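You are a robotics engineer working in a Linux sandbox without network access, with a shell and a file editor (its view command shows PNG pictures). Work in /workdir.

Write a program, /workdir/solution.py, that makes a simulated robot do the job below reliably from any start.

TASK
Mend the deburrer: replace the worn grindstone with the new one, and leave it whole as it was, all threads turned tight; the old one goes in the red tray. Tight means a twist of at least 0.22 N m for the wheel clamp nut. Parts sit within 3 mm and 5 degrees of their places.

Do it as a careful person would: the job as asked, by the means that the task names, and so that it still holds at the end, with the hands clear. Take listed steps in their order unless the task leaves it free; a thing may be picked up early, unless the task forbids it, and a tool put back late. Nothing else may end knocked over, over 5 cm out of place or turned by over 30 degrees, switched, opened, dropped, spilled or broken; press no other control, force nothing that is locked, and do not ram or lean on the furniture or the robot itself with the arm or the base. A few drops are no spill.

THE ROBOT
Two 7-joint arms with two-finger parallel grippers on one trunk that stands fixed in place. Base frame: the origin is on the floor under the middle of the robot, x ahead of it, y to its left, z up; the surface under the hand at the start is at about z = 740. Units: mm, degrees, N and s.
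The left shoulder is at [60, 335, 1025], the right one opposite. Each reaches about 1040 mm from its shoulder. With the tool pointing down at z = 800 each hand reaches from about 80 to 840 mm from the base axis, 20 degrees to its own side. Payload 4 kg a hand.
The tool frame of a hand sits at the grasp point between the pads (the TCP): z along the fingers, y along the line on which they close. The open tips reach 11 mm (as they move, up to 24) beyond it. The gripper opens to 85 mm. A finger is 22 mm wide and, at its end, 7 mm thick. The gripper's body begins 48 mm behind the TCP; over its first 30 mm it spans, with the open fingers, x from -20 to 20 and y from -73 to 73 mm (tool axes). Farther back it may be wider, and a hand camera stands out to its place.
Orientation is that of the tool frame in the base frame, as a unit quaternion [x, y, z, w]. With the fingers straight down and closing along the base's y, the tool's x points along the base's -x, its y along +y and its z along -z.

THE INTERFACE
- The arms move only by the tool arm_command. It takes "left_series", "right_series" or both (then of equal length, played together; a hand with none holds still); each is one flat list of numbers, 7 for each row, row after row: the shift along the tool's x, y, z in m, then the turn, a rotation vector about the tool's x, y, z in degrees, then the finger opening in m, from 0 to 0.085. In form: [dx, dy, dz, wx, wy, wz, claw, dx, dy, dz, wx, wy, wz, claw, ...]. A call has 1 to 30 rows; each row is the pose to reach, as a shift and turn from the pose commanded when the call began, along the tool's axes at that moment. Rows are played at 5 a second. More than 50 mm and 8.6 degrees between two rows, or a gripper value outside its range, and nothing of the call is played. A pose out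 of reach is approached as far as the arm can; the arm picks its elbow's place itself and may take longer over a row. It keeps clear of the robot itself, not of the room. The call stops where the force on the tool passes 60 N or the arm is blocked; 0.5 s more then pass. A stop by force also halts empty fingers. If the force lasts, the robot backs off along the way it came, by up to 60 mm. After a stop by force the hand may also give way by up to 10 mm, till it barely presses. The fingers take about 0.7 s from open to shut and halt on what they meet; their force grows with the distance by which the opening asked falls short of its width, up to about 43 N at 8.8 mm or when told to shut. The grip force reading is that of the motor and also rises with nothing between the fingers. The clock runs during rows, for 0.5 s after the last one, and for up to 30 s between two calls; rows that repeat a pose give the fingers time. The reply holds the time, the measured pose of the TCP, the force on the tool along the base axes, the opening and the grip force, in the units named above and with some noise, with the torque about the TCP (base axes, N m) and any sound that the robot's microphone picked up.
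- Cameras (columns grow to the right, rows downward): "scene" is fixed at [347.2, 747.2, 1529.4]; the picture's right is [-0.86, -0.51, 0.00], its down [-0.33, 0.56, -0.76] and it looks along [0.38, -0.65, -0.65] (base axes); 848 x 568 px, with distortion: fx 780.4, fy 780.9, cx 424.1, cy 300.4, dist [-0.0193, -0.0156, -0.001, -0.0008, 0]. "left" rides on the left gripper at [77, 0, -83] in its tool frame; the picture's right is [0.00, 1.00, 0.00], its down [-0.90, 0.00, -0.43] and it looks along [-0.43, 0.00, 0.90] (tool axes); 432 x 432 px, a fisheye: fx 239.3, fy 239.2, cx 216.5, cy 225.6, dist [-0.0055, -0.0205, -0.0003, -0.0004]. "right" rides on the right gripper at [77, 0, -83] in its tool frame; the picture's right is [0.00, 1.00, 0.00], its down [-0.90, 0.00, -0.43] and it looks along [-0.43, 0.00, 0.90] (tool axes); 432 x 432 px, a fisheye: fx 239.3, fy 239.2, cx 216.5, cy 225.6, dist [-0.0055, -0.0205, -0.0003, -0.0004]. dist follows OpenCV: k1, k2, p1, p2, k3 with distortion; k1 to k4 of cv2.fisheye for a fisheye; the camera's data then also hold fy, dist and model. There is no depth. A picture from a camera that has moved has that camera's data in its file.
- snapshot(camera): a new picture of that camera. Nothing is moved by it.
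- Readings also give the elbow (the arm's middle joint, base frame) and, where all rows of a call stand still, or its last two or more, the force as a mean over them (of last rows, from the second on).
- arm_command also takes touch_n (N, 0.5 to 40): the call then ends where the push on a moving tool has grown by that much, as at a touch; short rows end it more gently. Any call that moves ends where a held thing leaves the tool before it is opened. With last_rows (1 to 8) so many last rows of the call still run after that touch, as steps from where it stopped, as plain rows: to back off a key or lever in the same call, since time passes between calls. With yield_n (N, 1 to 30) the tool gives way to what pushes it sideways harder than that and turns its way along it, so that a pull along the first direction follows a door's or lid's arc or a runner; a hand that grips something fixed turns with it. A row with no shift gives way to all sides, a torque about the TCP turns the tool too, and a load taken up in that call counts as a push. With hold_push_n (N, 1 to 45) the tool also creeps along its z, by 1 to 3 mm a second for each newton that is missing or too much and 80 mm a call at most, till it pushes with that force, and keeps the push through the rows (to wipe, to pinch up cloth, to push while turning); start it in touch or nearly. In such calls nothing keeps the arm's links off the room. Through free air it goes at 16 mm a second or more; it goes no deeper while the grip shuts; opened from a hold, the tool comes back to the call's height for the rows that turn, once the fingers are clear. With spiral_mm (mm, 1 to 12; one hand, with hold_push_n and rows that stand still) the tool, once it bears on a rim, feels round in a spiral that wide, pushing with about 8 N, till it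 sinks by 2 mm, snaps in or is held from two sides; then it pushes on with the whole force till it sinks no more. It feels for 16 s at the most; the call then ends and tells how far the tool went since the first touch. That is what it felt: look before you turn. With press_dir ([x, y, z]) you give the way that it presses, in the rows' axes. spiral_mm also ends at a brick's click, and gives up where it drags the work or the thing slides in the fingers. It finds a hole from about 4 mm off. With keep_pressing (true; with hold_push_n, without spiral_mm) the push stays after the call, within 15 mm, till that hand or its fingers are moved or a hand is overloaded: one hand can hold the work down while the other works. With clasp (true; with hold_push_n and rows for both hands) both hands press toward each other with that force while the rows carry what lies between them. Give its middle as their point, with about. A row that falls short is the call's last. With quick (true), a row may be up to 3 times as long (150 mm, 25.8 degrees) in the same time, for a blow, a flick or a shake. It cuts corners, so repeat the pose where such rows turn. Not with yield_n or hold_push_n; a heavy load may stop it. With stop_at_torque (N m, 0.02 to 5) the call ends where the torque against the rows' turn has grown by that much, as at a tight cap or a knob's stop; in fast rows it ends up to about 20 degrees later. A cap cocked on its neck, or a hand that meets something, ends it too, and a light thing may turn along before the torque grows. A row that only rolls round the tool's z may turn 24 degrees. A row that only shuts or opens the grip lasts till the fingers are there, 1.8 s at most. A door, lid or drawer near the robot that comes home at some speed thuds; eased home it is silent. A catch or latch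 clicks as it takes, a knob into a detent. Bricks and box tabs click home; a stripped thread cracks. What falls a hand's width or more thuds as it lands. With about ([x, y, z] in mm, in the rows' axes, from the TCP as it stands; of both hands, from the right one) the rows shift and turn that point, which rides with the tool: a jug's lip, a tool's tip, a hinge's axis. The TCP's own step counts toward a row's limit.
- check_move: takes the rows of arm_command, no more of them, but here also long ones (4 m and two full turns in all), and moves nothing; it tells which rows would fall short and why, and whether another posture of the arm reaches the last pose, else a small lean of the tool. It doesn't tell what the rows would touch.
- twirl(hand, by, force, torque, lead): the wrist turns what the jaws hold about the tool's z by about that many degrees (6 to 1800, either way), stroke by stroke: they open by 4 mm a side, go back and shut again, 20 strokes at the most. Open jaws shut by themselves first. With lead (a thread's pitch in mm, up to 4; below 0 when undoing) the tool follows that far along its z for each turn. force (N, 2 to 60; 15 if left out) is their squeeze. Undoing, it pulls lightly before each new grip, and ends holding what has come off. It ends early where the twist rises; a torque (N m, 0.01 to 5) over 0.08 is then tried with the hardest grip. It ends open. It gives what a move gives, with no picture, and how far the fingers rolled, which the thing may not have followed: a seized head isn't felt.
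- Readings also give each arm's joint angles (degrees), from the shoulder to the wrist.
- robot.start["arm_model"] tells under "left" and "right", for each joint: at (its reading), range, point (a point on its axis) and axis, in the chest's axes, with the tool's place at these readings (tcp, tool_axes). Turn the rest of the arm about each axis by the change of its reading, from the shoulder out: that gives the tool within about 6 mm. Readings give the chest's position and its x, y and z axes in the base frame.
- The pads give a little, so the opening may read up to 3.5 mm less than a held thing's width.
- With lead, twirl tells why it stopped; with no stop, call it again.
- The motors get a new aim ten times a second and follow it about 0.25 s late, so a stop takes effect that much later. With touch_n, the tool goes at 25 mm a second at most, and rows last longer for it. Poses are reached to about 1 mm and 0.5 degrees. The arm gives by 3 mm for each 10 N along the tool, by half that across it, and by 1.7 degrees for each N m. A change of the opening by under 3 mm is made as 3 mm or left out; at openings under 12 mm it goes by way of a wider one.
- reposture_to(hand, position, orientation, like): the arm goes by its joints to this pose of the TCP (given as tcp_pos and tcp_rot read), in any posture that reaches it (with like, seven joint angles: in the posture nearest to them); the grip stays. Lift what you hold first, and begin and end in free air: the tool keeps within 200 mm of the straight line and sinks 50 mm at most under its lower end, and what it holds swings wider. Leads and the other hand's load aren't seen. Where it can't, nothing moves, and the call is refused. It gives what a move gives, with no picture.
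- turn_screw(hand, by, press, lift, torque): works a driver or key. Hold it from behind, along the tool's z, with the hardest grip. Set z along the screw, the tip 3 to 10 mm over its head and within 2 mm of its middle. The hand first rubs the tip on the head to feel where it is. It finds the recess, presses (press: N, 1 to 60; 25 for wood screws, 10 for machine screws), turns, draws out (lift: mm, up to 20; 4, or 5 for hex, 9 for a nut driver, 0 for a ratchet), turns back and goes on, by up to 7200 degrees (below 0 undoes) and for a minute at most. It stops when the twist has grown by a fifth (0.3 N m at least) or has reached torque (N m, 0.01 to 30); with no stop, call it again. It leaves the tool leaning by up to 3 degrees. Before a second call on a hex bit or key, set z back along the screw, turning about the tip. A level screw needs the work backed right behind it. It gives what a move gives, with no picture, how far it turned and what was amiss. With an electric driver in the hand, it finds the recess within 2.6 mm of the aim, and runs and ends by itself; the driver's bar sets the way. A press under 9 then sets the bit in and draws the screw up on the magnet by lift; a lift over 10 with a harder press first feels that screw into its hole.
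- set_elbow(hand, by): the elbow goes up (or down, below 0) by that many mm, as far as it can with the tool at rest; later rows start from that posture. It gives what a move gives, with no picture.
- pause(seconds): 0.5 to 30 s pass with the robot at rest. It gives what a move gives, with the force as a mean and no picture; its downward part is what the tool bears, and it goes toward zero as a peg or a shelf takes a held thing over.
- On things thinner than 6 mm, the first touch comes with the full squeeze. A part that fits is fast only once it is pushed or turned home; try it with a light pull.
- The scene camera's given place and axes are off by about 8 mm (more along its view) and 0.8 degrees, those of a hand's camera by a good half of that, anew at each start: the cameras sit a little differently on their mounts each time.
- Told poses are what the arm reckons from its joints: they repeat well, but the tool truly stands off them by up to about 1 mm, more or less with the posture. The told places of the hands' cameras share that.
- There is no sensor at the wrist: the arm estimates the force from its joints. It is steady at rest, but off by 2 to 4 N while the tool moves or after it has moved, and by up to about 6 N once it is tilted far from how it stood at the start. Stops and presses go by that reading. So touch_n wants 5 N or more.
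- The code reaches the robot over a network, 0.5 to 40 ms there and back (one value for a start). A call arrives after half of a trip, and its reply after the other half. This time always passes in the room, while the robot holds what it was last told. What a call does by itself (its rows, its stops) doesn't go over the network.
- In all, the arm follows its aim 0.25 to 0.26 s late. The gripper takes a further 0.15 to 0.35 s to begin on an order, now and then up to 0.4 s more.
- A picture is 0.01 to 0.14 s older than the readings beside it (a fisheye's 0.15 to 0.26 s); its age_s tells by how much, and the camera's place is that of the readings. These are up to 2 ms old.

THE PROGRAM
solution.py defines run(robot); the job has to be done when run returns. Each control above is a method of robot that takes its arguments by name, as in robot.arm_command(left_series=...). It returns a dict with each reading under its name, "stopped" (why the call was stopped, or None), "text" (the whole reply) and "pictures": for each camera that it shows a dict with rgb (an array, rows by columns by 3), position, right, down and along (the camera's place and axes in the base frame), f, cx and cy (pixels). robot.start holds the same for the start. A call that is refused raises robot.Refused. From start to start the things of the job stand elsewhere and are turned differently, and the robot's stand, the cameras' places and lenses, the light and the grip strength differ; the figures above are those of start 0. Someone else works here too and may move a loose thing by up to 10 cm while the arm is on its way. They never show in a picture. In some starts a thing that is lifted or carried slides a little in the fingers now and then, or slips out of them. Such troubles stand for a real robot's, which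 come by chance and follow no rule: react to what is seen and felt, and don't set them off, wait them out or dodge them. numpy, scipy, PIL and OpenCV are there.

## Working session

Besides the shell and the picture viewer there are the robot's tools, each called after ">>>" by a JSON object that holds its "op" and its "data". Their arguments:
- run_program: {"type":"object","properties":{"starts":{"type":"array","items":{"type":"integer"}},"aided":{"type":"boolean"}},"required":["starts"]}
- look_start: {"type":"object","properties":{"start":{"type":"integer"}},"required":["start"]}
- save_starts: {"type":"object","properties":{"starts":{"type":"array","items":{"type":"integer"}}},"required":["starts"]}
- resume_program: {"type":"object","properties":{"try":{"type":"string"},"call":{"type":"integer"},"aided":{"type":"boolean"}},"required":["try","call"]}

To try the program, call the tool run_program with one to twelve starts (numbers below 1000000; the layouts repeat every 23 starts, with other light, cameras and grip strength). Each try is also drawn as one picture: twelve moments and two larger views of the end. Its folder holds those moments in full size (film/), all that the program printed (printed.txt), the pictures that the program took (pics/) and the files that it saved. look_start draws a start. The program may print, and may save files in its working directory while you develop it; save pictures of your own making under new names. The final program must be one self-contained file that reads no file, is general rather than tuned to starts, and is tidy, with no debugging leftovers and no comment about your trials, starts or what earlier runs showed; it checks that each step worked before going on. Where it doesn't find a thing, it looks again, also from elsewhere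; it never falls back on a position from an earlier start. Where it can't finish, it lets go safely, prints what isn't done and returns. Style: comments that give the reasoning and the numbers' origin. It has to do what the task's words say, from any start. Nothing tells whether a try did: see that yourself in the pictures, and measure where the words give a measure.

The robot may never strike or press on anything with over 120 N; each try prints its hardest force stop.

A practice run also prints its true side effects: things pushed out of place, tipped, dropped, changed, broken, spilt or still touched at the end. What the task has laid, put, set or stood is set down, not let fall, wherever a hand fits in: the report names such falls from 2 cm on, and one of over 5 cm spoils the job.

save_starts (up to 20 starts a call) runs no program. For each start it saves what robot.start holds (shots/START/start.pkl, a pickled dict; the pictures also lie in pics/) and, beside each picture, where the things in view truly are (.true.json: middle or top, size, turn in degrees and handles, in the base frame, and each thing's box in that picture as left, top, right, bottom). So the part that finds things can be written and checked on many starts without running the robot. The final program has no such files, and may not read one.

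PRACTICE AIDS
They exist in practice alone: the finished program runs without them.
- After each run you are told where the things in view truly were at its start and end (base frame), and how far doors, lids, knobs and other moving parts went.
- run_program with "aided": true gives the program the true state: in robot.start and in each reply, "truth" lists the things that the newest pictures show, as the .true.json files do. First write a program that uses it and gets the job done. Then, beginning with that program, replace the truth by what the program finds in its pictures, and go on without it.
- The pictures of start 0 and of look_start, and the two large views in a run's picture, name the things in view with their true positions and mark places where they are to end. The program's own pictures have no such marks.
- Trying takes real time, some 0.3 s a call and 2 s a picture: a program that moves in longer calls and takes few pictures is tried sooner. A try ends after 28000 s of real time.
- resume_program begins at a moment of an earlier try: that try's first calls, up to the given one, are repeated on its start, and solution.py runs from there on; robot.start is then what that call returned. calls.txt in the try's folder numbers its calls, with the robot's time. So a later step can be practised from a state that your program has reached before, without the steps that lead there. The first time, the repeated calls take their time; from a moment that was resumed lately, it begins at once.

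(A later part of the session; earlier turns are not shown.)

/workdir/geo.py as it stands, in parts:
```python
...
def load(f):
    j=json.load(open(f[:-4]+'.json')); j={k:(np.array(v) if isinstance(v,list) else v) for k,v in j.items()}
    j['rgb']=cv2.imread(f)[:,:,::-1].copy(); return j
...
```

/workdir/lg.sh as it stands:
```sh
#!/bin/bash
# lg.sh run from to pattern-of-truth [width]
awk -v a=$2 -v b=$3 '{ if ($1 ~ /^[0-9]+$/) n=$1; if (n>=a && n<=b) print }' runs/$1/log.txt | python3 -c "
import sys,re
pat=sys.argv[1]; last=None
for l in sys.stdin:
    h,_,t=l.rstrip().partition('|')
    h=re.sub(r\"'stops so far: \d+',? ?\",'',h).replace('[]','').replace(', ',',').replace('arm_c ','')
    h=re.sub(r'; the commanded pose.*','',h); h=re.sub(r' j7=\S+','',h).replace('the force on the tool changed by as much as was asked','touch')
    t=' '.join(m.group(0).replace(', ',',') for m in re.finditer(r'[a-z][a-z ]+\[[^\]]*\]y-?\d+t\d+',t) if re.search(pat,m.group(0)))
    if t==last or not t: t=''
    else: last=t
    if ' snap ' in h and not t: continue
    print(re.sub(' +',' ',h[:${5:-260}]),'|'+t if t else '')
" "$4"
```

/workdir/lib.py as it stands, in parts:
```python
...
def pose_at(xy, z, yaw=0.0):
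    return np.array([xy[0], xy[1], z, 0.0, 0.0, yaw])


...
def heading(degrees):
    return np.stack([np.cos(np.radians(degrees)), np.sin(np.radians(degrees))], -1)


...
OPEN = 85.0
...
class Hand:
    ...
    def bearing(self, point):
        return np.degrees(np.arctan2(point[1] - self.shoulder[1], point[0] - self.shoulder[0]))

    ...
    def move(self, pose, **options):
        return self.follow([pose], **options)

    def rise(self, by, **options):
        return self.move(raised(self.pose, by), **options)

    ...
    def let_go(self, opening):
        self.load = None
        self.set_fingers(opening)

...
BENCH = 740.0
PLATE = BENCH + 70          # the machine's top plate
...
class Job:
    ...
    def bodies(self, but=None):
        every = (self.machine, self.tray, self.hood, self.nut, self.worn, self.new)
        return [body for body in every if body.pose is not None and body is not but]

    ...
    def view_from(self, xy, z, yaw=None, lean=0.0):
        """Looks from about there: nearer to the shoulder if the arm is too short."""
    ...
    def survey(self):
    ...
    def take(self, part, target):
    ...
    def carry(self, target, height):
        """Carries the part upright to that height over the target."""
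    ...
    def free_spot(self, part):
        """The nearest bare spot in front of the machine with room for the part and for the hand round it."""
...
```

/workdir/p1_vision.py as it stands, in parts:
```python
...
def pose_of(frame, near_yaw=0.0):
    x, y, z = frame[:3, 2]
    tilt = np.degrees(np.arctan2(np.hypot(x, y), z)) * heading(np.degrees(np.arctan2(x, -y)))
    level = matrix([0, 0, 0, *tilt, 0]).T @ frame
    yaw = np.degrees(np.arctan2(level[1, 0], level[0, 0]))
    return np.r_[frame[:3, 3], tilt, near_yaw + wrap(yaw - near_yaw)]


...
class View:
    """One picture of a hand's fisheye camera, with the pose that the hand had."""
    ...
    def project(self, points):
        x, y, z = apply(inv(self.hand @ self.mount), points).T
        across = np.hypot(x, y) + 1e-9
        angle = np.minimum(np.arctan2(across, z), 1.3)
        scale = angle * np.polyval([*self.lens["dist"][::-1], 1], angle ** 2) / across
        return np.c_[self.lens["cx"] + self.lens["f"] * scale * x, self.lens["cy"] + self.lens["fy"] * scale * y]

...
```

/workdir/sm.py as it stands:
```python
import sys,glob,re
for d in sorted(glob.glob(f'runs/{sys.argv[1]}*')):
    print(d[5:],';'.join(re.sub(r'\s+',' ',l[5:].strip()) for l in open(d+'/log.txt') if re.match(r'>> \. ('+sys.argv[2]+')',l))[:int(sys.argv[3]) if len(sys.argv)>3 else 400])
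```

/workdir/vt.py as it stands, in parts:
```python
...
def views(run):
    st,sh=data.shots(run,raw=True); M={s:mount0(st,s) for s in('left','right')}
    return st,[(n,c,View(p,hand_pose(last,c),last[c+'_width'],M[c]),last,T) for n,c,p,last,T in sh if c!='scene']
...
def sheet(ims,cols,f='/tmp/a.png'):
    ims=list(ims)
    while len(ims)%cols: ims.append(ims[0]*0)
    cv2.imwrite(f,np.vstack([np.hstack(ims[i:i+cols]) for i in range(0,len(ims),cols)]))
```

>>> {"op": "run_program", "data": {"starts": [58,59,60,61,62,63,64,65,69,70,71,72], "aided": true}}

```text
start 58: the program ran to its end; ended at 639 s after 363 calls; force stops 0; side effects: none; picture: runs/021_start58/film.png
truly, at the start (base frame, mm): grindstone middle [675.0, 102.0, 750.0], turned 32.0 degrees; wheel hood middle [555.0, -90.0, 853.0], turned -90.0 degrees; wheel clamp nut middle [555.0, -90.0, 854.0], turned -90.0 degrees; worn grindstone middle [555.0, -90.0, 834.0], turned -90.0 degrees; red tray top [550.0, -330.0, 744.0], turned -90.0 degrees; red tray middle [550.0, -330.0, 755.0], turned -90.0 degrees
truly, at the end (base frame, mm): grindstone middle [555.0, -90.0, 834.0], turned 76.0 degrees; wheel hood middle [555.0, -91.0, 853.0], turned -90.0 degrees; wheel clamp nut middle [555.0, -90.0, 854.0], turned 148.0 degrees; worn grindstone middle [550.0, -332.0, 754.0], turned -74.0 degrees; red tray top [550.0, -330.0, 744.0], turned -90.0 degrees; red tray middle [550.0, -330.0, 755.0], turned -90.0 degrees
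363 The deburrer has its new stone and is whole again; the worn stone lies in the tray.

start 59: the program ran to its end; ended at 594 s after 345 calls; force stops 0; side effects: none; picture: runs/021_start59/film.png
truly, at the start (base frame, mm): grindstone middle [572.0, 60.0, 750.0], turned 154.0 degrees; wheel hood middle [605.0, -90.0, 853.0], turned -90.0 degrees; worn grindstone middle [605.0, -90.0, 834.0], turned -90.0 degrees; red tray top [600.0, -330.0, 744.0], turned -90.0 degrees; red tray middle [600.0, -330.0, 755.0], turned -90.0 degrees
truly, at the end (base frame, mm): grindstone middle [605.0, -90.0, 834.0], turned 154.0 degrees; wheel hood middle [605.0, -90.0, 853.0], turned -90.0 degrees; worn grindstone middle [601.0, -330.0, 754.0], turned -75.0 degrees; red tray top [600.0, -330.0, 744.0], turned -90.0 degrees; red tray middle [600.0, -330.0, 755.0], turned -90.0 degrees; deburrer leaflet middle [765.0, 264.0, 873.0], turned -78.0 degrees
345 The deburrer has its new stone and is whole again; the worn stone lies in the tray.

start 60: the program ran to its end; ended at 597 s after 352 calls; force stops 0; side effects: none; picture: runs/021_start60/film.png
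truly, at the start (base frame, mm): grindstone middle [586.0, 195.0, 750.0], turned -173.0 degrees; wheel hood middle [555.0, 10.0, 853.0], turned -90.0 degrees; wheel clamp nut middle [555.0, 10.0, 854.0], turned -90.0 degrees; worn grindstone middle [555.0, 10.0, 834.0], turned -90.0 degrees; red tray top [550.0, -230.0, 744.0], turned -90.0 degrees; red tray middle [550.0, -230.0, 755.0], turned -90.0 degrees
truly, at the end (base frame, mm): grindstone middle [555.0, 10.0, 834.0], turned -144.0 degrees; wheel hood middle [556.0, 10.0, 853.0], turned -90.0 degrees; wheel clamp nut middle [555.0, 10.0, 854.0], turned -92.0 degrees; worn grindstone middle [550.0, -230.0, 754.0], turned -75.0 degrees; red tray top [550.0, -230.0, 744.0], turned -90.0 degrees; red tray middle [550.0, -230.0, 755.0], turned -90.0 degrees; deburrer leaflet middle [790.0, 329.0, 873.0], turned -87.0 degrees
352 The deburrer has its new stone and is whole again; the worn stone lies in the tray.

start 61: the program ran to its end; ended at 624 s after 358 calls; force stops 0; side effects: none; picture: runs/021_start61/film.png
truly, at the start (base frame, mm): grindstone middle [678.0, 237.0, 750.0], turned 82.0 degrees; wheel hood middle [655.0, 60.0, 853.0], turned -90.0 degrees; wheel clamp nut middle [655.0, 60.0, 854.0], turned -90.0 degrees; worn grindstone middle [655.0, 60.0, 834.0], turned -90.0 degrees; red tray top [650.0, -180.0, 744.0], turned -90.0 degrees; red tray middle [650.0, -180.0, 755.0], turned -90.0 degrees
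truly, at the end (base frame, mm): grindstone middle [655.0, 60.0, 834.0], turned 112.0 degrees; wheel hood middle [655.0, 60.0, 853.0], turned -90.0 degrees; wheel clamp nut middle [655.0, 60.0, 854.0], turned 165.0 degrees; worn grindstone middle [651.0, -180.0, 754.0], turned -90.0 degrees; red tray top [650.0, -180.0, 744.0], turned -90.0 degrees; red tray middle [650.0, -180.0, 755.0], turned -90.0 degrees
358 The deburrer has its new stone and is whole again; the worn stone lies in the tray.

start 62: the program ran to its end; ended at 630 s after 364 calls; force stops 0; side effects: none; picture: runs/021_start62/film.png
truly, at the start (base frame, mm): grindstone middle [674.0, 83.0, 750.0], turned 21.0 degrees; wheel hood middle [555.0, -40.0, 853.0], turned -90.0 degrees; worn grindstone middle [555.0, -40.0, 834.0], turned -90.0 degrees; red tray top [550.0, -280.0, 744.0], turned -90.0 degrees; red tray middle [550.0, -280.0, 755.0], turned -90.0 degrees
truly, at the end (base frame, mm): grindstone middle [555.0, -40.0, 834.0], turned 65.0 degrees; wheel hood middle [556.0, -40.0, 853.0], turned -90.0 degrees; worn grindstone middle [550.0, -282.0, 754.0], turned -75.0 degrees; red tray top [550.0, -280.0, 744.0], turned -90.0 degrees; red tray middle [550.0, -280.0, 755.0], turned -90.0 degrees
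364 The deburrer has its new stone and is whole again; the worn stone lies in the tray.

start 63: the program ran to its end; ended at 643 s after 361 calls; force stops 0; side effects: none; picture: runs/021_start63/film.png
truly, at the start (base frame, mm): grindstone middle [669.0, 114.0, 750.0], turned -2.0 degrees; wheel hood middle [605.0, -40.0, 853.0], turned -90.0 degrees; wheel clamp nut middle [605.0, -40.0, 854.0], turned -90.0 degrees; worn grindstone middle [605.0, -40.0, 834.0], turned -90.0 degrees; red tray top [600.0, -280.0, 744.0], turned -90.0 degrees; red tray middle [600.0, -280.0, 755.0], turned -90.0 degrees
truly, at the end (base frame, mm): grindstone middle [605.0, -40.0, 834.0], turned -1.0 degrees; wheel hood middle [605.0, -41.0, 853.0], turned -90.0 degrees; wheel clamp nut middle [605.0, -40.0, 854.0], turned 170.0 degrees; worn grindstone middle [600.0, -280.0, 754.0], turned -75.0 degrees; red tray top [600.0, -280.0, 744.0], turned -90.0 degrees; red tray middle [600.0, -280.0, 755.0], turned -90.0 degrees
361 The deburrer has its new stone and is whole again; the worn stone lies in the tray.

start 64: the program ran to its end; ended at 607 s after 352 calls; force stops 0; side effects: none; picture: runs/021_start64/film.png
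truly, at the start (base frame, mm): grindstone middle [486.0, 219.0, 750.0], turned -90.0 degrees; wheel hood middle [555.0, 10.0, 853.0], turned -90.0 degrees; wheel clamp nut middle [555.0, 10.0, 854.0], turned -90.0 degrees; worn grindstone middle [555.0, 10.0, 834.0], turned -90.0 degrees; red tray top [550.0, -230.0, 744.0], turned -90.0 degrees; red tray middle [550.0, -230.0, 755.0], turned -90.0 degrees
truly, at the end (base frame, mm): grindstone middle [555.0, 10.0, 834.0], turned -165.0 degrees; wheel hood middle [555.0, 10.0, 853.0], turned -90.0 degrees; worn grindstone middle [550.0, -229.0, 754.0], turned -75.0 degrees; red tray top [550.0, -230.0, 744.0], turned -90.0 degrees; red tray middle [550.0, -230.0, 755.0], turned -90.0 degrees; deburrer leaflet middle [792.0, 247.0, 873.0], turned -83.0 degrees
352 The deburrer has its new stone and is whole again; the worn stone lies in the tray.

start 65: the program ran to its end; ended at 625 s after 355 calls; force stops 0; side effects: none; picture: runs/021_start65/film.png
truly, at the start (base frame, mm): grindstone middle [700.0, 130.0, 750.0], turned 163.0 degrees; wheel hood middle [605.0, -40.0, 853.0], turned -90.0 degrees; worn grindstone middle [605.0, -40.0, 834.0], turned -90.0 degrees; red tray top [600.0, -280.0, 744.0], turned -90.0 degrees; red tray middle [600.0, -280.0, 755.0], turned -90.0 degrees
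truly, at the end (base frame, mm): grindstone middle [605.0, -40.0, 834.0], turned -167.0 degrees; wheel hood middle [606.0, -40.0, 853.0], turned -90.0 degrees; worn grindstone middle [601.0, -280.0, 754.0], turned -75.0 degrees; red tray top [600.0, -280.0, 744.0], turned -90.0 degrees; red tray middle [600.0, -280.0, 755.0], turned -90.0 degrees
355 The deburrer has its new stone and is whole again; the worn stone lies in the tray.

start 69: the program ran to its end; ended at 619 s after 352 calls; force stops 0; side effects: none; picture: runs/021_start69/film.png
truly, at the start (base frame, mm): grindstone middle [669.0, 295.0, 750.0], turned 14.0 degrees; wheel hood middle [655.0, 10.0, 853.0], turned -90.0 degrees; worn grindstone middle [655.0, 10.0, 834.0], turned -90.0 degrees; red tray top [650.0, -230.0, 744.0], turned -90.0 degrees
truly, at the end (base frame, mm): grindstone middle [655.0, 10.0, 834.0], turned 44.0 degrees; wheel hood middle [655.0, 9.0, 853.0], turned -90.0 degrees; worn grindstone middle [651.0, -232.0, 754.0], turned -75.0 degrees; red tray top [650.0, -230.0, 744.0], turned -90.0 degrees; red tray middle [650.0, -230.0, 755.0], turned -90.0 degrees
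352 The deburrer has its new stone and is whole again; the worn stone lies in the tray.

start 70: the program ran to its end; ended at 489 s after 289 calls; force stops 0; side effects: none; picture: runs/021_start70/film.png
truly, at the start (base frame, mm): grindstone middle [652.0, 229.0, 750.0], turned -43.0 degrees; wheel hood middle [655.0, 10.0, 853.0], turned -90.0 degrees; worn grindstone middle [655.0, 10.0, 834.0], turned -90.0 degrees; red tray top [650.0, -230.0, 744.0], turned -90.0 degrees; red tray middle [650.0, -230.0, 755.0], turned -90.0 degrees
truly, at the end (base frame, mm): grindstone middle [652.0, 229.0, 750.0], turned -43.0 degrees; wheel hood middle [542.0, 148.0, 783.0], turned -103.0 degrees; wheel clamp nut middle [456.0, -46.0, 750.0], turned -179.0 degrees; worn grindstone middle [644.0, -140.0, 767.0], turned 129.0 degrees; red tray top [650.0, -232.0, 744.0], turned -90.0 degrees; red tray middle [650.0, -232.0, 755.0], turned -90.0 degrees
176 The worn stone slipped; looking for it.
194 The worn stone slipped; looking for it.
287 Stopped: the hand doesn't get round the worn stone. Not done: put the worn stone in the tray, fit the new stone, put the nut on and tighten it, put the hood back, check the tray and take the hands clear.

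start 71: the program ran to its end; ended at 625 s after 362 calls; force stops 0; side effects: none; picture: runs/021_start71/film.png
truly, at the start (base frame, mm): grindstone middle [488.0, -77.0, 750.0], turned 170.0 degrees; wheel hood middle [655.0, -90.0, 853.0], turned -90.0 degrees; worn grindstone middle [655.0, -90.0, 834.0], turned -90.0 degrees; red tray top [650.0, -330.0, 744.0], turned -90.0 degrees
truly, at the end (base frame, mm): grindstone middle [655.0, -90.0, 834.0], turned 123.0 degrees; wheel hood middle [656.0, -90.0, 853.0], turned -90.0 degrees; worn grindstone middle [651.0, -332.0, 754.0], turned -75.0 degrees; red tray top [650.0, -330.0, 744.0], turned -90.0 degrees; red tray middle [650.0, -330.0, 755.0], turned -90.0 degrees
362 The deburrer has its new stone and is whole again; the worn stone lies in the tray.

start 72: the program ran to its end; ended at 618 s after 356 calls; force stops 0; side effects: none; picture: runs/021_start72/film.png
truly, at the start (base frame, mm): grindstone middle [561.0, 334.0, 750.0], turned -130.0 degrees; wheel hood middle [655.0, 60.0, 853.0], turned -90.0 degrees; wheel clamp nut middle [655.0, 60.0, 854.0], turned -90.0 degrees; worn grindstone middle [655.0, 60.0, 834.0], turned -90.0 degrees; red tray top [650.0, -180.0, 744.0], turned -90.0 degrees; red tray middle [650.0, -180.0, 755.0], turned -90.0 degrees
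truly, at the end (base frame, mm): grindstone middle [655.0, 59.0, 834.0], turned -115.0 degrees; wheel hood middle [656.0, 60.0, 853.0], turned -90.0 degrees; wheel clamp nut middle [655.0, 60.0, 854.0], turned -88.0 degrees; worn grindstone middle [651.0, -180.0, 754.0], turned -90.0 degrees; red tray top [650.0, -180.0, 744.0], turned -90.0 degrees; red tray middle [650.0, -180.0, 755.0], turned -90.0 degrees
356 The deburrer has its new stone and is whole again; the worn stone lies in the tray.
```

```bash
cd /workdir; python3 ev.py 021 | grep -v "^   [0-9]*$" | cut -c1-110 | tr -s ' ' | sed 's/stopped in //; s/the held thing.*//' ; python3 sm.py 021 'tracked|not seen|spiral' 200 | grep ' .'
```

```text
021_start58
021_start59
021_start60
021_start61
021_start62
021_start63
021_start64
021_start65
021_start69
021_start70
 161 MOVED wheel hood [487.0, 129.0, 783.0](seen 160)->[542.0, 148.0, 783.0] tilt 0 yaw -90.0->-103.0
 176 STOP row 6 (right hand): 
 194 STOP row 9 (right hand): 
 194 MOVED worn grindstone [655.0, 10.0, 884.0](seen 193)->[644.0, -140.0, 767.0] tilt 135 yaw -90.0->129.0
 The worn stone slipped; looking for it.
 The worn stone slipped; looking for it.
 Stopped: the hand doesn't get round the worn stone. Not done: put the worn stone in the tray, fit the new s
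021_start71
 189 MOVED grindstone [488.0, -77.0, 750.0](seen 188)->[500.0, -107.0, 750.0] tilt 0 yaw 170.0->170.0
 190 MOVED grindstone [500.0, -107.0, 750.0](seen 189)->[524.0, -166.0, 750.0] tilt 0 yaw 170.0->168.0
021_start72
021_start58 tracked tray [ -1.5 -29. 0. 0. 0. -0.1]
021_start60 tracked tray [ -1.3 -27.8 0. 0. 0. -0. ]
021_start61 tracked tray [ -0.1 -26.3 0. 0. 0. 0.2]
021_start62 tracked tray [-0.1 40.4 0. 0. 0. -0.6]
021_start63 tracked tray [ 0.5 -29.6 0. 0. 0. 0.3];spiral new stone 0.2
021_start65 tracked tray [ -1.6 -28.1 0. 0. 0. -0.5]
021_start70 tracked hood [ 55. 18.8 0. 0. 0. -12.8]
021_start72 spiral new stone 0.0
```

```bash
cd /workdir && ./lg.sh 021_start70 190 225 'worn' 130 | grep -v '>> \. \(mach\|in hand\)' | head -40; python3 - <<'E'
from vt import *
st,V=views('021_start70')
sheet([cv2.resize((255*(v.lens['rgb']/255)**.7).astype(np.uint8)[:,:,::-1],(432,432)) for n,c,v,l,T in V if 194<n<216][:6],3)
E
```

```text
190 snap right  |worn grindst[655,10,834]y-90t0
191 338.9 r [656.2,8.8,899.6] [0.3,0.2,-45.0] F[1.2,-1.6,-0.9] w53.9 e[411,-188,1209] {'touch_n': 25}  |worn grindst[655,10,884]y-90t0
194 342.5 r [653.6,-94.3,870.6] [0.1,-0.0,-38.7] F[2.1,-1.0,1.1] w9.4 e[408,-277,1255] ['stopped in row 9 (right hand): the held  |worn grindst[644,-140,767]y129t135
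>> The worn stone slipped; looking for it. 
195 345.1 r [653.7,-94.0,949.4] [0.2,-0.0,-3.0] F[3.3,-2.9,2.9] w84.7 e[399,-280,1269]  
>> . on spindle worn stone 0.21 824.4 
198 350.6 r [647.8,-136.1,811.4] [-0.1,0.2,-89.9] F[1.2,-1.4,0.9] w84.7 e[406,-278,1259]  
201 356.2 r [648.3,-136.1,949.8] [-0.0,-0.2,-6.4] F[0.6,-0.3,0.0] w84.7 e[389,-314,1286]  
>> . on spindle worn stone 0.33 825.0 
204 361.0 r [648.6,-136.4,950.1] [-0.1,0.2,-96.3] F[0.7,-0.7,0.1] w84.7 e[373,-279,1302]  
>> . on spindle worn stone 0.20 826.0 
207 364.5 r [642.9,-137.1,810.2] [0.0,-0.2,-90.0] F[1.7,-0.8,-0.5] w84.7 e[403,-281,1264]  
210 370.1 r [643.6,-137.6,950.3] [-0.1,0.0,-6.4] F[1.5,-1.0,0.3] w84.7 e[386,-315,1291]  
>> . on spindle worn stone 0.36 825.9 
213 374.9 r [642.5,-137.5,949.4] [0.2,-0.0,-96.1] F[0.2,-2.3,0.6] w84.7 e[368,-283,1308]  
>> . on spindle worn stone 0.20 823.5 
216 378.3 r [644.1,-138.0,810.4] [0.1,0.1,-90.2] F[0.5,-1.6,-1.2] w84.7 e[404,-282,1263]  
219 383.8 r [642.8,-137.2,949.7] [-0.0,0.0,-6.4] F[1.8,-3.1,0.1] w84.7 e[385,-315,1291]  
>> . on spindle worn stone 0.41 825.8 
222 388.6 r [643.7,-137.1,949.9] [-0.1,0.1,-96.2] F[-0.6,-2.7,0.3] w84.7 e[370,-282,1306]  
>> . on spindle worn stone 0.20 823.9 
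225 392.0 r [643.2,-138.6,810.4] [-0.2,0.0,-90.2] F[0.6,-1.3,0.5] w84.7 e[403,-282,1263]  
```

View /tmp/a.png

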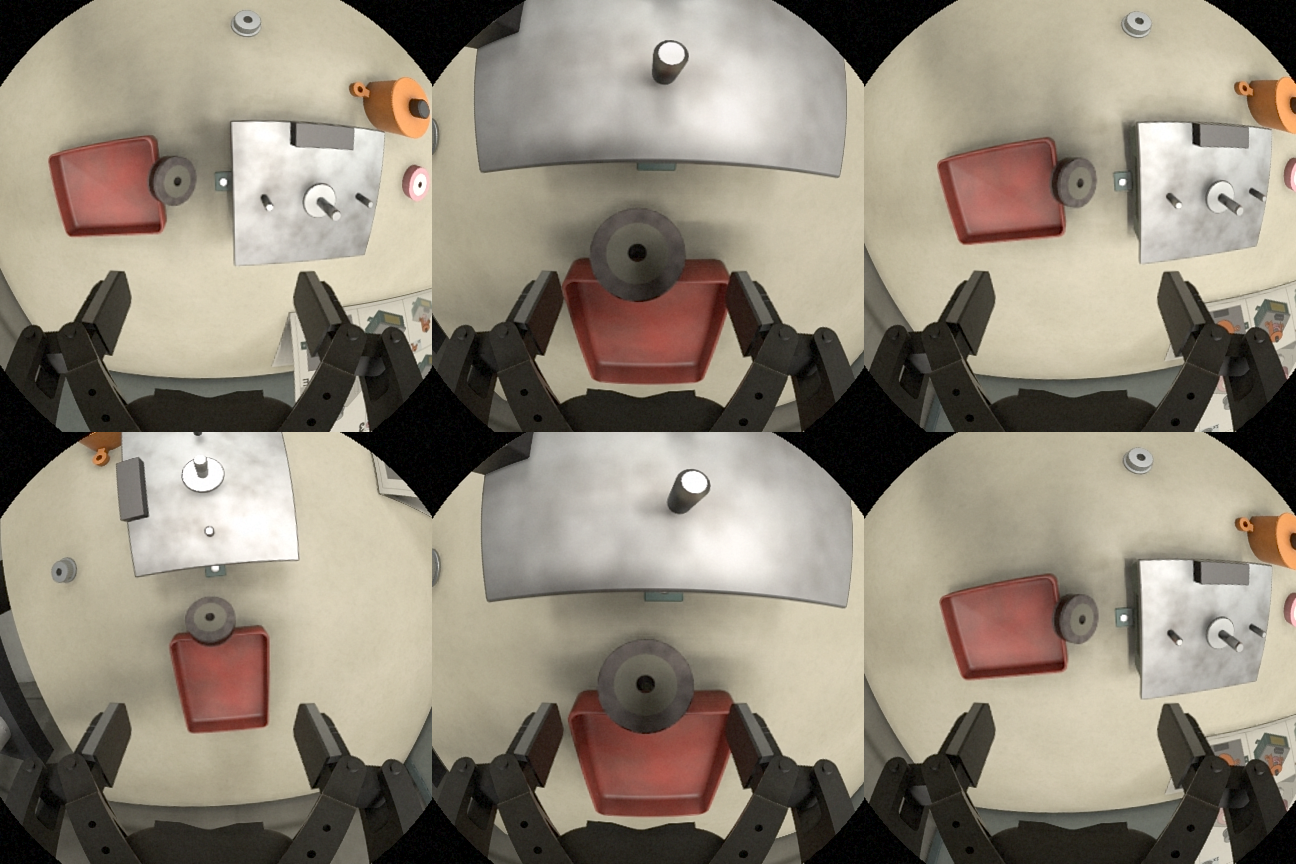

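```bash
cd /workdir && cp lib.py lib_v3.py
cat > dropper.py <<'E'

def drop(job, part, rng):
    """dev: takes the part and lets it fall some odd way"""
    hand = job.hand
    job.take(part, lambda: job.free_spot(part))
    hand = job.hand
    m, t = job.machine.pose, job.tray.pose
    spot = job.free_spot(part)
    if part is job.hood:
        kind = rng.choice(["side", "side", "side", "pins"])
    elif part is job.nut:
        kind = rng.choice(["side", "side", "flip", "plate"])
    elif part is job.worn:
        kind = rng.choice(["rim", "rimin", "spindle"])
    else:
        kind = rng.choice(["rim", "spindle", "plate", "side"])
    if kind == "rim" and hand.side == "left": kind = "plate"
    tilt, xy, z = 0, spot[:2] - [20, 0], BENCH + 30
    if kind == "side": tilt, z = 58, BENCH + (70 if part is job.hood else 45)
    if kind == "flip": tilt, z = 65, BENCH + rng.uniform(70, 110)
    if kind == "pins": xy, z, tilt = m[:2] + rng.uniform(-9, 9, 2), PLATE + 56, rng.uniform(0, 6)
    if kind == "plate": xy, z, tilt = m[:2] + [rng.uniform(-45, 45), rng.choice([-1, 1]) * rng.uniform(42, 60)], PLATE + 62, rng.uniform(0, 30)
    if kind == "spindle": xy, z = m[:2] + rng.uniform(8, 26) * heading(rng.uniform(0, 360)), PLATE + 58
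    if kind == "rim": xy, z = t[:2] + [rng.uniform(-30, 30), 75 + rng.uniform(5, 14)], BENCH + 40
    if kind == "rimin": xy, z = t[:2] + [60 - rng.uniform(8, 16), rng.uniform(-30, 30)], BENCH + 40
    job.carry(pose_at(xy, z, m[5]), 0) or print("no carry")
    if tilt:
        way = heading(hand.bearing(xy) + 90 + rng.uniform(-60, 60))
        goal = hand.pose + [0, 0, 0, *(-tilt * way), 0]
        hand.move(goal, step=20)
    print("dropping", part.name, kind, round(tilt))
    hand.let_go(OPEN)
    hand.rise(40)
    hand.robot.pause(seconds=2)
    return part.pose[:2].copy()


def run(robot):
    job = Job(robot)
    rng = np.random.default_rng(int(abs(robot.start["left_tcp_pos"][0]) * 10))
    job.survey()
    data = []
    for part in (job.hood, job.nut, job.worn, job.new):
        try:
            last = drop(job, part, rng)
        except (Slipped, Stuck) as e:
            print("trouble", repr(e)); break
        part.pose = None
        name = {"hood": "wheel hood", "nut": "wheel clamp nut", "worn stone": "worn grindstone", "new stone": "grindstone"}[part.name]
        far = [job.view_from(last, PLATE + 160, job.hand.bearing(last) + job.hand.sign * turn) for turn in (25, 115, 205)]
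        truth = {}
        for n, nm, kw, rep in robot.log[-9:]:
            truth.update({t["name"]: t for t in rep.get("truth", []) if "centre" in t})
        if name not in truth:
            print("lost", name); continue
        c = np.array(truth[name]["centre"])
        print(name, c, "tilt", truth[name]["tilt"])
        near = [job.view_from(c[:2], max(c[2] + (110 if part is job.hood else 80), 0), job.hand.bearing(c) + job.hand.sign * turn) for turn in (25, 115, 205)]
        data.append((part.name, last, truth[name], [(v.lens, v.hand, v.opening, v.mount) for v in far + near], {b.name: b.pose.copy() for b in job.bodies()}))
        _pickle.dump(data, open("tumbled.pkl", "wb"))
        part.pose = pose_at(c, c[2] - (30 if part is job.hood else 5))
        if part is job.hood and c[2] > 820: break
E
cat lib.py dropper.py dev_tail.py > solution.py
```

```text
(no output)
```

>>> {"op": "run_program", "data": {"starts": [0,1,2,3,4,5,6,7,8,9], "aided": true}}

```text
start 0: the program ran to its end; ended at 445 s after 249 calls; force stops 0; side effects: edge wheel old was dropped, not set down; picture: runs/022_start0/film.png
truly, at the start (base frame, mm): grindstone middle [669.0, 295.0, 750.0], turned 14.0 degrees; wheel hood middle [655.0, 10.0, 853.0], turned -90.0 degrees; wheel clamp nut middle [655.0, 10.0, 854.0], turned -90.0 degrees; worn grindstone middle [655.0, 10.0, 834.0], turned -90.0 degrees; red tray top [650.0, -230.0, 744.0], turned -90.0 degrees; red tray middle [650.0, -230.0, 755.0], turned -90.0 degrees
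truly, at the end (base frame, mm): grindstone middle [684.0, 296.0, 750.0], turned 21.0 degrees; wheel hood middle [535.0, 211.0, 779.0], turned -160.0 degrees; wheel clamp nut middle [705.0, 35.0, 827.0], turned -15.0 degrees; worn grindstone middle [873.0, -70.0, 750.0], turned -27.0 degrees; red tray top [650.0, -230.0, 744.0], turned -90.0 degrees; red tray middle [650.0, -230.0, 755.0], turned -90.0 degrees; deburrer leaflet middle [955.0, 321.0, 873.0], turned -93.0 degrees
63 dropping hood side 58
75 wheel hood [535. 211. 779.] tilt 90
156 no carry
157 dropping nut plate 13
170 wheel clamp nut [685.  38. 827.] tilt 101
192 no carry
193 dropping worn stone plate 19
205 worn grindstone [873. -70. 750.] tilt 0
227 no carry
228 dropping new stone plate 22
240 grindstone [684. 296. 750.] tilt 0

start 1: the program ran to its end; ended at 454 s after 249 calls; force stops 0; side effects: none; picture: runs/022_start1/film.png
truly, at the start (base frame, mm): grindstone middle [652.0, 229.0, 750.0], turned -43.0 degrees; wheel hood middle [655.0, 10.0, 853.0], turned -90.0 degrees; wheel clamp nut middle [655.0, 10.0, 854.0], turned -90.0 degrees; worn grindstone middle [655.0, 10.0, 834.0], turned -90.0 degrees; red tray top [650.0, -230.0, 744.0], turned -90.0 degrees; red tray middle [650.0, -230.0, 755.0], turned -90.0 degrees
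truly, at the end (base frame, mm): grindstone middle [652.0, 230.0, 750.0], turned -43.0 degrees; wheel hood middle [503.0, -193.0, 779.0], turned -1.0 degrees; wheel clamp nut middle [478.0, 125.0, 750.0], turned -98.0 degrees; worn grindstone middle [655.0, 10.0, 834.0], turned -89.0 degrees; red tray top [650.0, -230.0, 744.0], turned -90.0 degrees; red tray middle [650.0, -230.0, 755.0], turned -90.0 degrees; deburrer leaflet middle [1000.0, 231.0, 873.0], turned -93.0 degrees
62 dropping hood side 58
74 wheel hood [ 503. -193.  779.] tilt 90
156 dropping nut flip 65
169 wheel clamp nut [478. 125. 750.] tilt 0
192 no carry
192 dropping worn stone rimin 0
204 worn grindstone [655.  10. 834.] tilt 0
226 no carry
227 dropping new stone plate 6
239 grindstone [652. 230. 750.] tilt 0

start 2: the program ran to its end; ended at 452 s after 251 calls; force stops 0; side effects: none; picture: runs/022_start2/film.png
truly, at the start (base frame, mm): grindstone middle [488.0, -77.0, 750.0], turned 170.0 degrees; wheel hood middle [655.0, -90.0, 853.0], turned -90.0 degrees; wheel clamp nut middle [655.0, -90.0, 854.0], turned -90.0 degrees; worn grindstone middle [655.0, -90.0, 834.0], turned -90.0 degrees; red tray top [650.0, -330.0, 744.0], turned -90.0 degrees; red tray middle [650.0, -330.0, 755.0], turned -90.0 degrees
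truly, at the end (base frame, mm): grindstone middle [698.0, -148.0, 820.0], turned 157.0 degrees; wheel hood middle [386.0, 284.0, 779.0], turned -115.0 degrees; wheel clamp nut middle [615.0, -134.0, 820.0], turned -70.0 degrees; worn grindstone middle [695.0, -319.0, 772.0], turned -90.0 degrees; red tray top [650.0, -330.0, 744.0], turned -90.0 degrees; red tray middle [650.0, -330.0, 755.0], turned -90.0 degrees; deburrer leaflet middle [929.0, 49.0, 873.0], turned -88.0 degrees
64 dropping hood side 58
76 wheel hood [386. 284. 779.] tilt 90
155 dropping nut plate 18
167 wheel clamp nut [ 615. -134.  820.] tilt 0
190 dropping worn stone rimin 0
202 worn grindstone [ 695. -319.  772.] tilt 48
230 dropping new stone plate 20
242 grindstone [ 698. -148.  820.] tilt 0

start 3: the program ran to its end; ended at 474 s after 257 calls; force stops 0; side effects: none; picture: runs/022_start3/film.png
truly, at the start (base frame, mm): grindstone middle [561.0, 334.0, 750.0], turned -130.0 degrees; wheel hood middle [655.0, 60.0, 853.0], turned -90.0 degrees; wheel clamp nut middle [655.0, 60.0, 854.0], turned -90.0 degrees; worn grindstone middle [655.0, 60.0, 834.0], turned -90.0 degrees; red tray top [650.0, -180.0, 744.0], turned -90.0 degrees; red tray middle [650.0, -180.0, 755.0], turned -90.0 degrees
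truly, at the end (base frame, mm): grindstone middle [696.0, 111.0, 840.0], turned -134.0 degrees; wheel hood middle [541.0, 101.0, 796.0], turned -91.0 degrees; wheel clamp nut middle [477.0, 65.0, 757.0], turned 134.0 degrees; worn grindstone middle [703.0, 117.0, 820.0], turned -88.0 degrees; red tray top [650.0, -180.0, 744.0], turned -90.0 degrees; deburrer leaflet middle [869.0, 197.0, 873.0], turned -74.0 degrees; red tray middle [650.0, -180.0, 755.0], turned -90.0 degrees
62 dropping hood side 58
74 wheel hood [541. 101. 796.] tilt 54
163 dropping nut side 58
176 wheel clamp nut [477.  65. 757.] tilt 101
200 dropping worn stone plate 6
212 worn grindstone [703. 117. 820.] tilt 0
236 dropping new stone plate 4
248 grindstone [696. 111. 840.] tilt 0

start 4: the program ran to its end; ended at 449 s after 247 calls; force stops 0; side effects: none; picture: runs/022_start4/film.png
truly, at the start (base frame, mm): grindstone middle [683.0, 181.0, 750.0], turned 110.0 degrees; wheel hood middle [655.0, 10.0, 853.0], turned -90.0 degrees; wheel clamp nut middle [655.0, 10.0, 854.0], turned -90.0 degrees; worn grindstone middle [655.0, 10.0, 834.0], turned -90.0 degrees; red tray top [650.0, -230.0, 744.0], turned -90.0 degrees; red tray middle [650.0, -230.0, 755.0], turned -90.0 degrees
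truly, at the end (base frame, mm): grindstone middle [614.0, 192.0, 750.0], turned 122.0 degrees; wheel hood middle [457.0, 98.0, 779.0], turned -59.0 degrees; wheel clamp nut middle [565.0, -82.0, 757.0], turned 94.0 degrees; worn grindstone middle [655.0, 10.0, 834.0], turned -90.0 degrees; red tray top [650.0, -230.0, 744.0], turned -90.0 degrees; red tray middle [650.0, -230.0, 755.0], turned -90.0 degrees; deburrer leaflet middle [974.0, 219.0, 873.0], turned -78.0 degrees
62 dropping hood side 58
74 wheel hood [454. 101. 779.] tilt 90
152 dropping nut side 58
165 wheel clamp nut [565. -82. 757.] tilt 101
188 no carry
188 dropping worn stone rimin 0
200 worn grindstone [655.  10. 834.] tilt 0
225 dropping new stone side 58
237 grindstone [614. 192. 750.] tilt 0

start 5: the program ran to its end; ended at 465 s after 257 calls; force stops 0; side effects: none; picture: runs/022_start5/film.png
truly, at the start (base frame, mm): grindstone middle [591.0, 231.0, 750.0], turned 175.0 degrees; wheel hood middle [655.0, -40.0, 853.0], turned -90.0 degrees; worn grindstone middle [655.0, -40.0, 834.0], turned -90.0 degrees; red tray top [650.0, -280.0, 744.0], turned -90.0 degrees; red tray middle [650.0, -280.0, 755.0], turned -90.0 degrees
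truly, at the end (base frame, mm): grindstone middle [591.0, 230.0, 750.0], turned 177.0 degrees; wheel hood middle [511.0, 7.0, 779.0], turned -109.0 degrees; wheel clamp nut middle [619.0, -90.0, 820.0], turned -19.0 degrees; worn grindstone middle [694.0, -265.0, 771.0], turned -92.0 degrees; red tray top [650.0, -280.0, 744.0], turned -90.0 degrees; red tray middle [650.0, -280.0, 755.0], turned -90.0 degrees; deburrer leaflet middle [939.0, 239.0, 873.0], turned -93.0 degrees
63 dropping hood side 58
75 wheel hood [511.   7. 779.] tilt 90
164 dropping nut plate 6
176 wheel clamp nut [619. -90. 820.] tilt 180
199 dropping worn stone rimin 0
211 worn grindstone [ 694. -265.  771.] tilt 44
235 no carry
236 dropping new stone plate 7
248 grindstone [591. 230. 750.] tilt 0

start 6: the program ran to its end; ended at 468 s after 254 calls; force stops 0; side effects: edge wheel old was dropped, not set down; picture: runs/022_start6/film.png
truly, at the start (base frame, mm): grindstone middle [478.0, 274.0, 750.0], turned -11.0 degrees; wheel hood middle [555.0, 10.0, 853.0], turned -90.0 degrees; wheel clamp nut middle [555.0, 10.0, 854.0], turned -90.0 degrees; worn grindstone middle [555.0, 10.0, 834.0], turned -90.0 degrees; red tray top [550.0, -230.0, 744.0], turned -90.0 degrees; red tray middle [550.0, -230.0, 755.0], turned -90.0 degrees; deburrer leaflet middle [788.0, 285.0, 873.0], turned -103.0 degrees
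truly, at the end (base frame, mm): grindstone middle [589.0, -37.0, 820.0], turned -10.0 degrees; wheel hood middle [427.0, 61.0, 779.0], turned -53.0 degrees; wheel clamp nut middle [381.0, 8.0, 750.0], turned 110.0 degrees; worn grindstone middle [624.0, -152.0, 767.0], turned 130.0 degrees; red tray top [549.0, -232.0, 744.0], turned -91.0 degrees; red tray middle [549.0, -232.0, 755.0], turned -91.0 degrees; deburrer leaflet middle [788.0, 285.0, 873.0], turned -103.0 degrees
62 dropping hood side 58
74 wheel hood [427.  61. 779.] tilt 90
160 dropping nut side 58
172 wheel clamp nut [381.   8. 750.] tilt 180
197 dropping worn stone plate 18
209 worn grindstone [ 624. -152.  767.] tilt 51
233 dropping new stone plate 7
245 grindstone [589. -37. 820.] tilt 0

start 7: the program ran to its end; ended at 401 s after 221 calls; force stops 0; side effects: none; picture: runs/022_start7/film.png
truly, at the start (base frame, mm): grindstone middle [770.0, 213.0, 750.0], turned -175.0 degrees; wheel hood middle [655.0, 10.0, 853.0], turned -90.0 degrees; worn grindstone middle [655.0, 10.0, 834.0], turned -90.0 degrees; red tray top [650.0, -230.0, 744.0], turned -90.0 degrees
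truly, at the end (base frame, mm): grindstone middle [771.0, 215.0, 750.0], turned 179.0 degrees; wheel hood middle [513.0, 84.0, 779.0], turned -64.0 degrees; wheel clamp nut middle [628.0, -45.0, 820.0], turned -83.0 degrees; worn grindstone middle [614.0, -35.0, 840.0], turned -168.0 degrees; red tray top [650.0, -230.0, 744.0], turned -90.0 degrees; deburrer leaflet middle [964.0, 238.0, 873.0], turned -99.0 degrees; red tray middle [650.0, -230.0, 755.0], turned -90.0 degrees
62 dropping hood side 58
74 wheel hood [513.  84. 779.] tilt 90
152 dropping nut plate 13
165 wheel clamp nut [628. -44. 820.] tilt 0
189 dropping worn stone plate 23
201 worn grindstone [614. -35. 840.] tilt 4
221 trouble Slipped()

start 8: the program crashed; ended at 317 s after 166 calls; force stops 0; side effects: none; picture: runs/022_start8/film.png
truly, at the start (base frame, mm): grindstone middle [695.0, 130.0, 750.0], turned -73.0 degrees; wheel hood middle [655.0, -40.0, 853.0], turned -90.0 degrees; wheel clamp nut middle [655.0, -40.0, 854.0], turned -90.0 degrees; worn grindstone middle [655.0, -40.0, 834.0], turned -90.0 degrees; red tray top [650.0, -280.0, 744.0], turned -90.0 degrees; red tray middle [650.0, -280.0, 755.0], turned -90.0 degrees
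truly, at the end (base frame, mm): grindstone middle [695.0, 130.0, 750.0], turned -73.0 degrees; wheel hood middle [920.0, -171.0, 773.0], turned -177.0 degrees; wheel clamp nut middle [465.0, -125.0, 750.0], turned 148.0 degrees; worn grindstone middle [655.0, -40.0, 834.0], turned -90.0 degrees; red tray top [650.0, -280.0, 744.0], turned -90.0 degrees; red tray middle [650.0, -280.0, 755.0], turned -90.0 degrees
61 no carry
62 dropping hood pins 5
74 wheel hood [ 920. -171.  773.] tilt 75
162 dropping nut side 58
Traceback (most recent call last):
  File "solution.py", line 1299, in run
    _run(p)
    ~~~~^^^
  File "solution.py", line 1254, in run
    far = [job.view_from(last, PLATE + 160, job.hand.bearing(last) + job.hand.sign * turn) for turn in (25, 115, 205)]
           ~~~~~~~~~~~~~^^^^^^^^^^^^^^^^^^^^^^^^^^^^^^^^^^^^^^^^^^^^^^^^^^^^^^^^^^^^^^^^^^
  File "solution.py", line 692, in view_from
    self.travel(pose)
    ~~~~~~~~~~~^^^^^^
  File "solution.py", line 663, in travel
    raise Stuck(f"the {hand.side} hand was stopped on its way: {stopped}")
<run_path>.Stuck: the right hand was stopped on its way: stopped in row 1 (right hand): the arm was blocked (upper arm on something outside); the commanded pose is now the measured one

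start 9: the program ran to its end; ended at 459 s after 247 calls; force stops 0; side effects: none; picture: runs/022_start9/film.png
truly, at the start (base frame, mm): grindstone middle [751.0, 137.0, 750.0], turned 33.0 degrees; wheel hood middle [655.0, -40.0, 853.0], turned -90.0 degrees; wheel clamp nut middle [655.0, -40.0, 854.0], turned -90.0 degrees; worn grindstone middle [655.0, -40.0, 834.0], turned -90.0 degrees; red tray top [650.0, -280.0, 744.0], turned -90.0 degrees; red tray middle [650.0, -280.0, 755.0], turned -90.0 degrees
truly, at the end (base frame, mm): grindstone middle [642.0, 193.0, 750.0], turned 66.0 degrees; wheel hood middle [516.0, -25.0, 781.0], turned -84.0 degrees; wheel clamp nut middle [476.0, 132.0, 750.0], turned -90.0 degrees; worn grindstone middle [693.0, -262.0, 770.0], turned -77.0 degrees; red tray top [650.0, -280.0, 744.0], turned -90.0 degrees; red tray middle [650.0, -280.0, 755.0], turned -90.0 degrees; deburrer leaflet middle [958.0, 202.0, 873.0], turned -85.0 degrees
63 dropping hood side 58
75 wheel hood [516. -25. 781.] tilt 141
154 dropping nut side 58
166 wheel clamp nut [476. 132. 750.] tilt 0
189 dropping worn stone rimin 0
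201 worn grindstone [ 693. -262.  770.] tilt 44
226 dropping new stone side 58
238 grindstone [642. 193. 750.] tilt 0
```

```bash
cd /workdir && ./lg.sh 022_start8 155 166 'xx' 140 | grep -v '>> \.' ; grep -h "leant" runs/022*/log.txt | cut -c1-200 | head -5; cat > t9.py <<'E'
from vt import *
import glob
D=[]
for f in sorted(glob.glob('runs/022*/tumbled.pkl')):
    D+=[(f[14:16].strip('/'),)+d for d in pickle.load(open(f,'rb'))]
pickle.dump(D,open('tumbled.pkl','wb'))
ims=[]
for run,name,last,t,V,B in D:
    if t['tilt']==0 and name!='nut': continue
    for k in (3,5):
        lens,hand,op,mount=V[k]; v=View(lens,pose_of(hand),op,mount); p=np.array(t['centre'],float)
        q=v.project(p[None])[0]; r=int(239*(75 if name=='hood' else 45)/np.linalg.norm(v.eye-p)); im=(255*(v.lens['rgb']/255)**.7).astype(np.uint8)[:,:,::-1]
        crop=cv2.resize(cv2.getRectSubPix(np.ascontiguousarray(im),(2*r,2*r),tuple(q.astype(float))),(150,150),interpolation=cv2.INTER_CUBIC); cv2.putText(crop,f'{run}:{t["tilt"]}',(2,14),0,.5,(0,255,0)); ims.append((name,crop))
print(len(D),len(ims)); sheet([c for n,c in sorted(ims,key=lambda x:x[0])],10)
E
python3 t9.py
```

```text
155 294.4 r [654.9,-39.7,881.1] [-0.0,0.2,91.5] F[-2.8,-1.6,0.7] w28.8 e[349,-96,1223]  
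156 299.6 r [655.7,-39.7,882.7] [-0.1,0.1,1.5] F[-5.8,-1.4,-0.6] w28.8 e[435,-263,1203]  
157 300.9 r [655.9,-39.8,885.1] [-0.0,0.1,1.5] F[-4.7,-2.0,-2.9] w28.8 e[435,-262,1204]  
158 302.4 r [656.5,-39.6,904.0] [0.0,-0.1,1.1] F[-0.5,-0.7,-2.1] w28.8 e[431,-259,1211] {'touch_n': 25}  
161 307.6 r [451.3,-128.8,813.6] [0.3,0.0,0.1] F[-0.7,0.0,-1.8] w28.8 e[373,-377,1302]  
162 310.7 r [451.2,-127.6,812.4] [50.7,-14.0,1.2] F[-0.3,-0.3,-1.1] w28.8 e[335,-577,1226] ['the right upper arm leant on something,up to 3 
>> dropping nut side 58 
163 312.8 r [451.3,-127.5,812.5] [50.7,-14.0,1.2] F[-0.2,-0.3,-0.3] w85.3 e[335,-577,1226] ['hardest press of base,trunk or arm so far: 34  
164 313.8 r [447.1,-120.5,829.0] [50.2,-13.3,2.9] F[-0.2,-1.2,-0.3] w85.3 e[327,-585,1228] ['the right upper arm leant on something,up to 6 
166 317.4 r [445.7,-113.8,835.5] [49.1,-12.6,5.5] F[-0.6,-4.0,0.8] w85.3 e[327,-586,1226] ['the right upper arm leant on something,up to 86 
63 96.7 arm_c r [450.2, -125.9, 901.9] [40.1, -3.0, 0.5] F[-1.3, -2.6, -0.7] w23.5 e[299, -579, 1266] j7=141.4  ['the right upper arm leant on something, up to 34 N', 'hardest press of base, trunk or 
162 310.7 arm_c r [451.2, -127.6, 812.4] [50.7, -14.0, 1.2] F[-0.3, -0.3, -1.1] w28.8 e[335, -577, 1226] j7=113.5  ['the right upper arm leant on something, up to 39 N', 'hardest press of base, trunk 
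164 313.8 arm_c r [447.1, -120.5, 829.0] [50.2, -13.3, 2.9] F[-0.2, -1.2, -0.3] w85.3 e[327, -585, 1228] j7=109.2  ['the right upper arm leant on something, up to 67 N', 'hardest press of base, trunk 
166 317.4 arm_c r [445.7, -113.8, 835.5] [49.1, -12.6, 5.5] F[-0.6, -4.0, 0.8] w85.3 e[327, -586, 1226] j7=108.4  ['the right upper arm leant on something, up to 86 N', 'hardest press of base, trunk o
36 48
```

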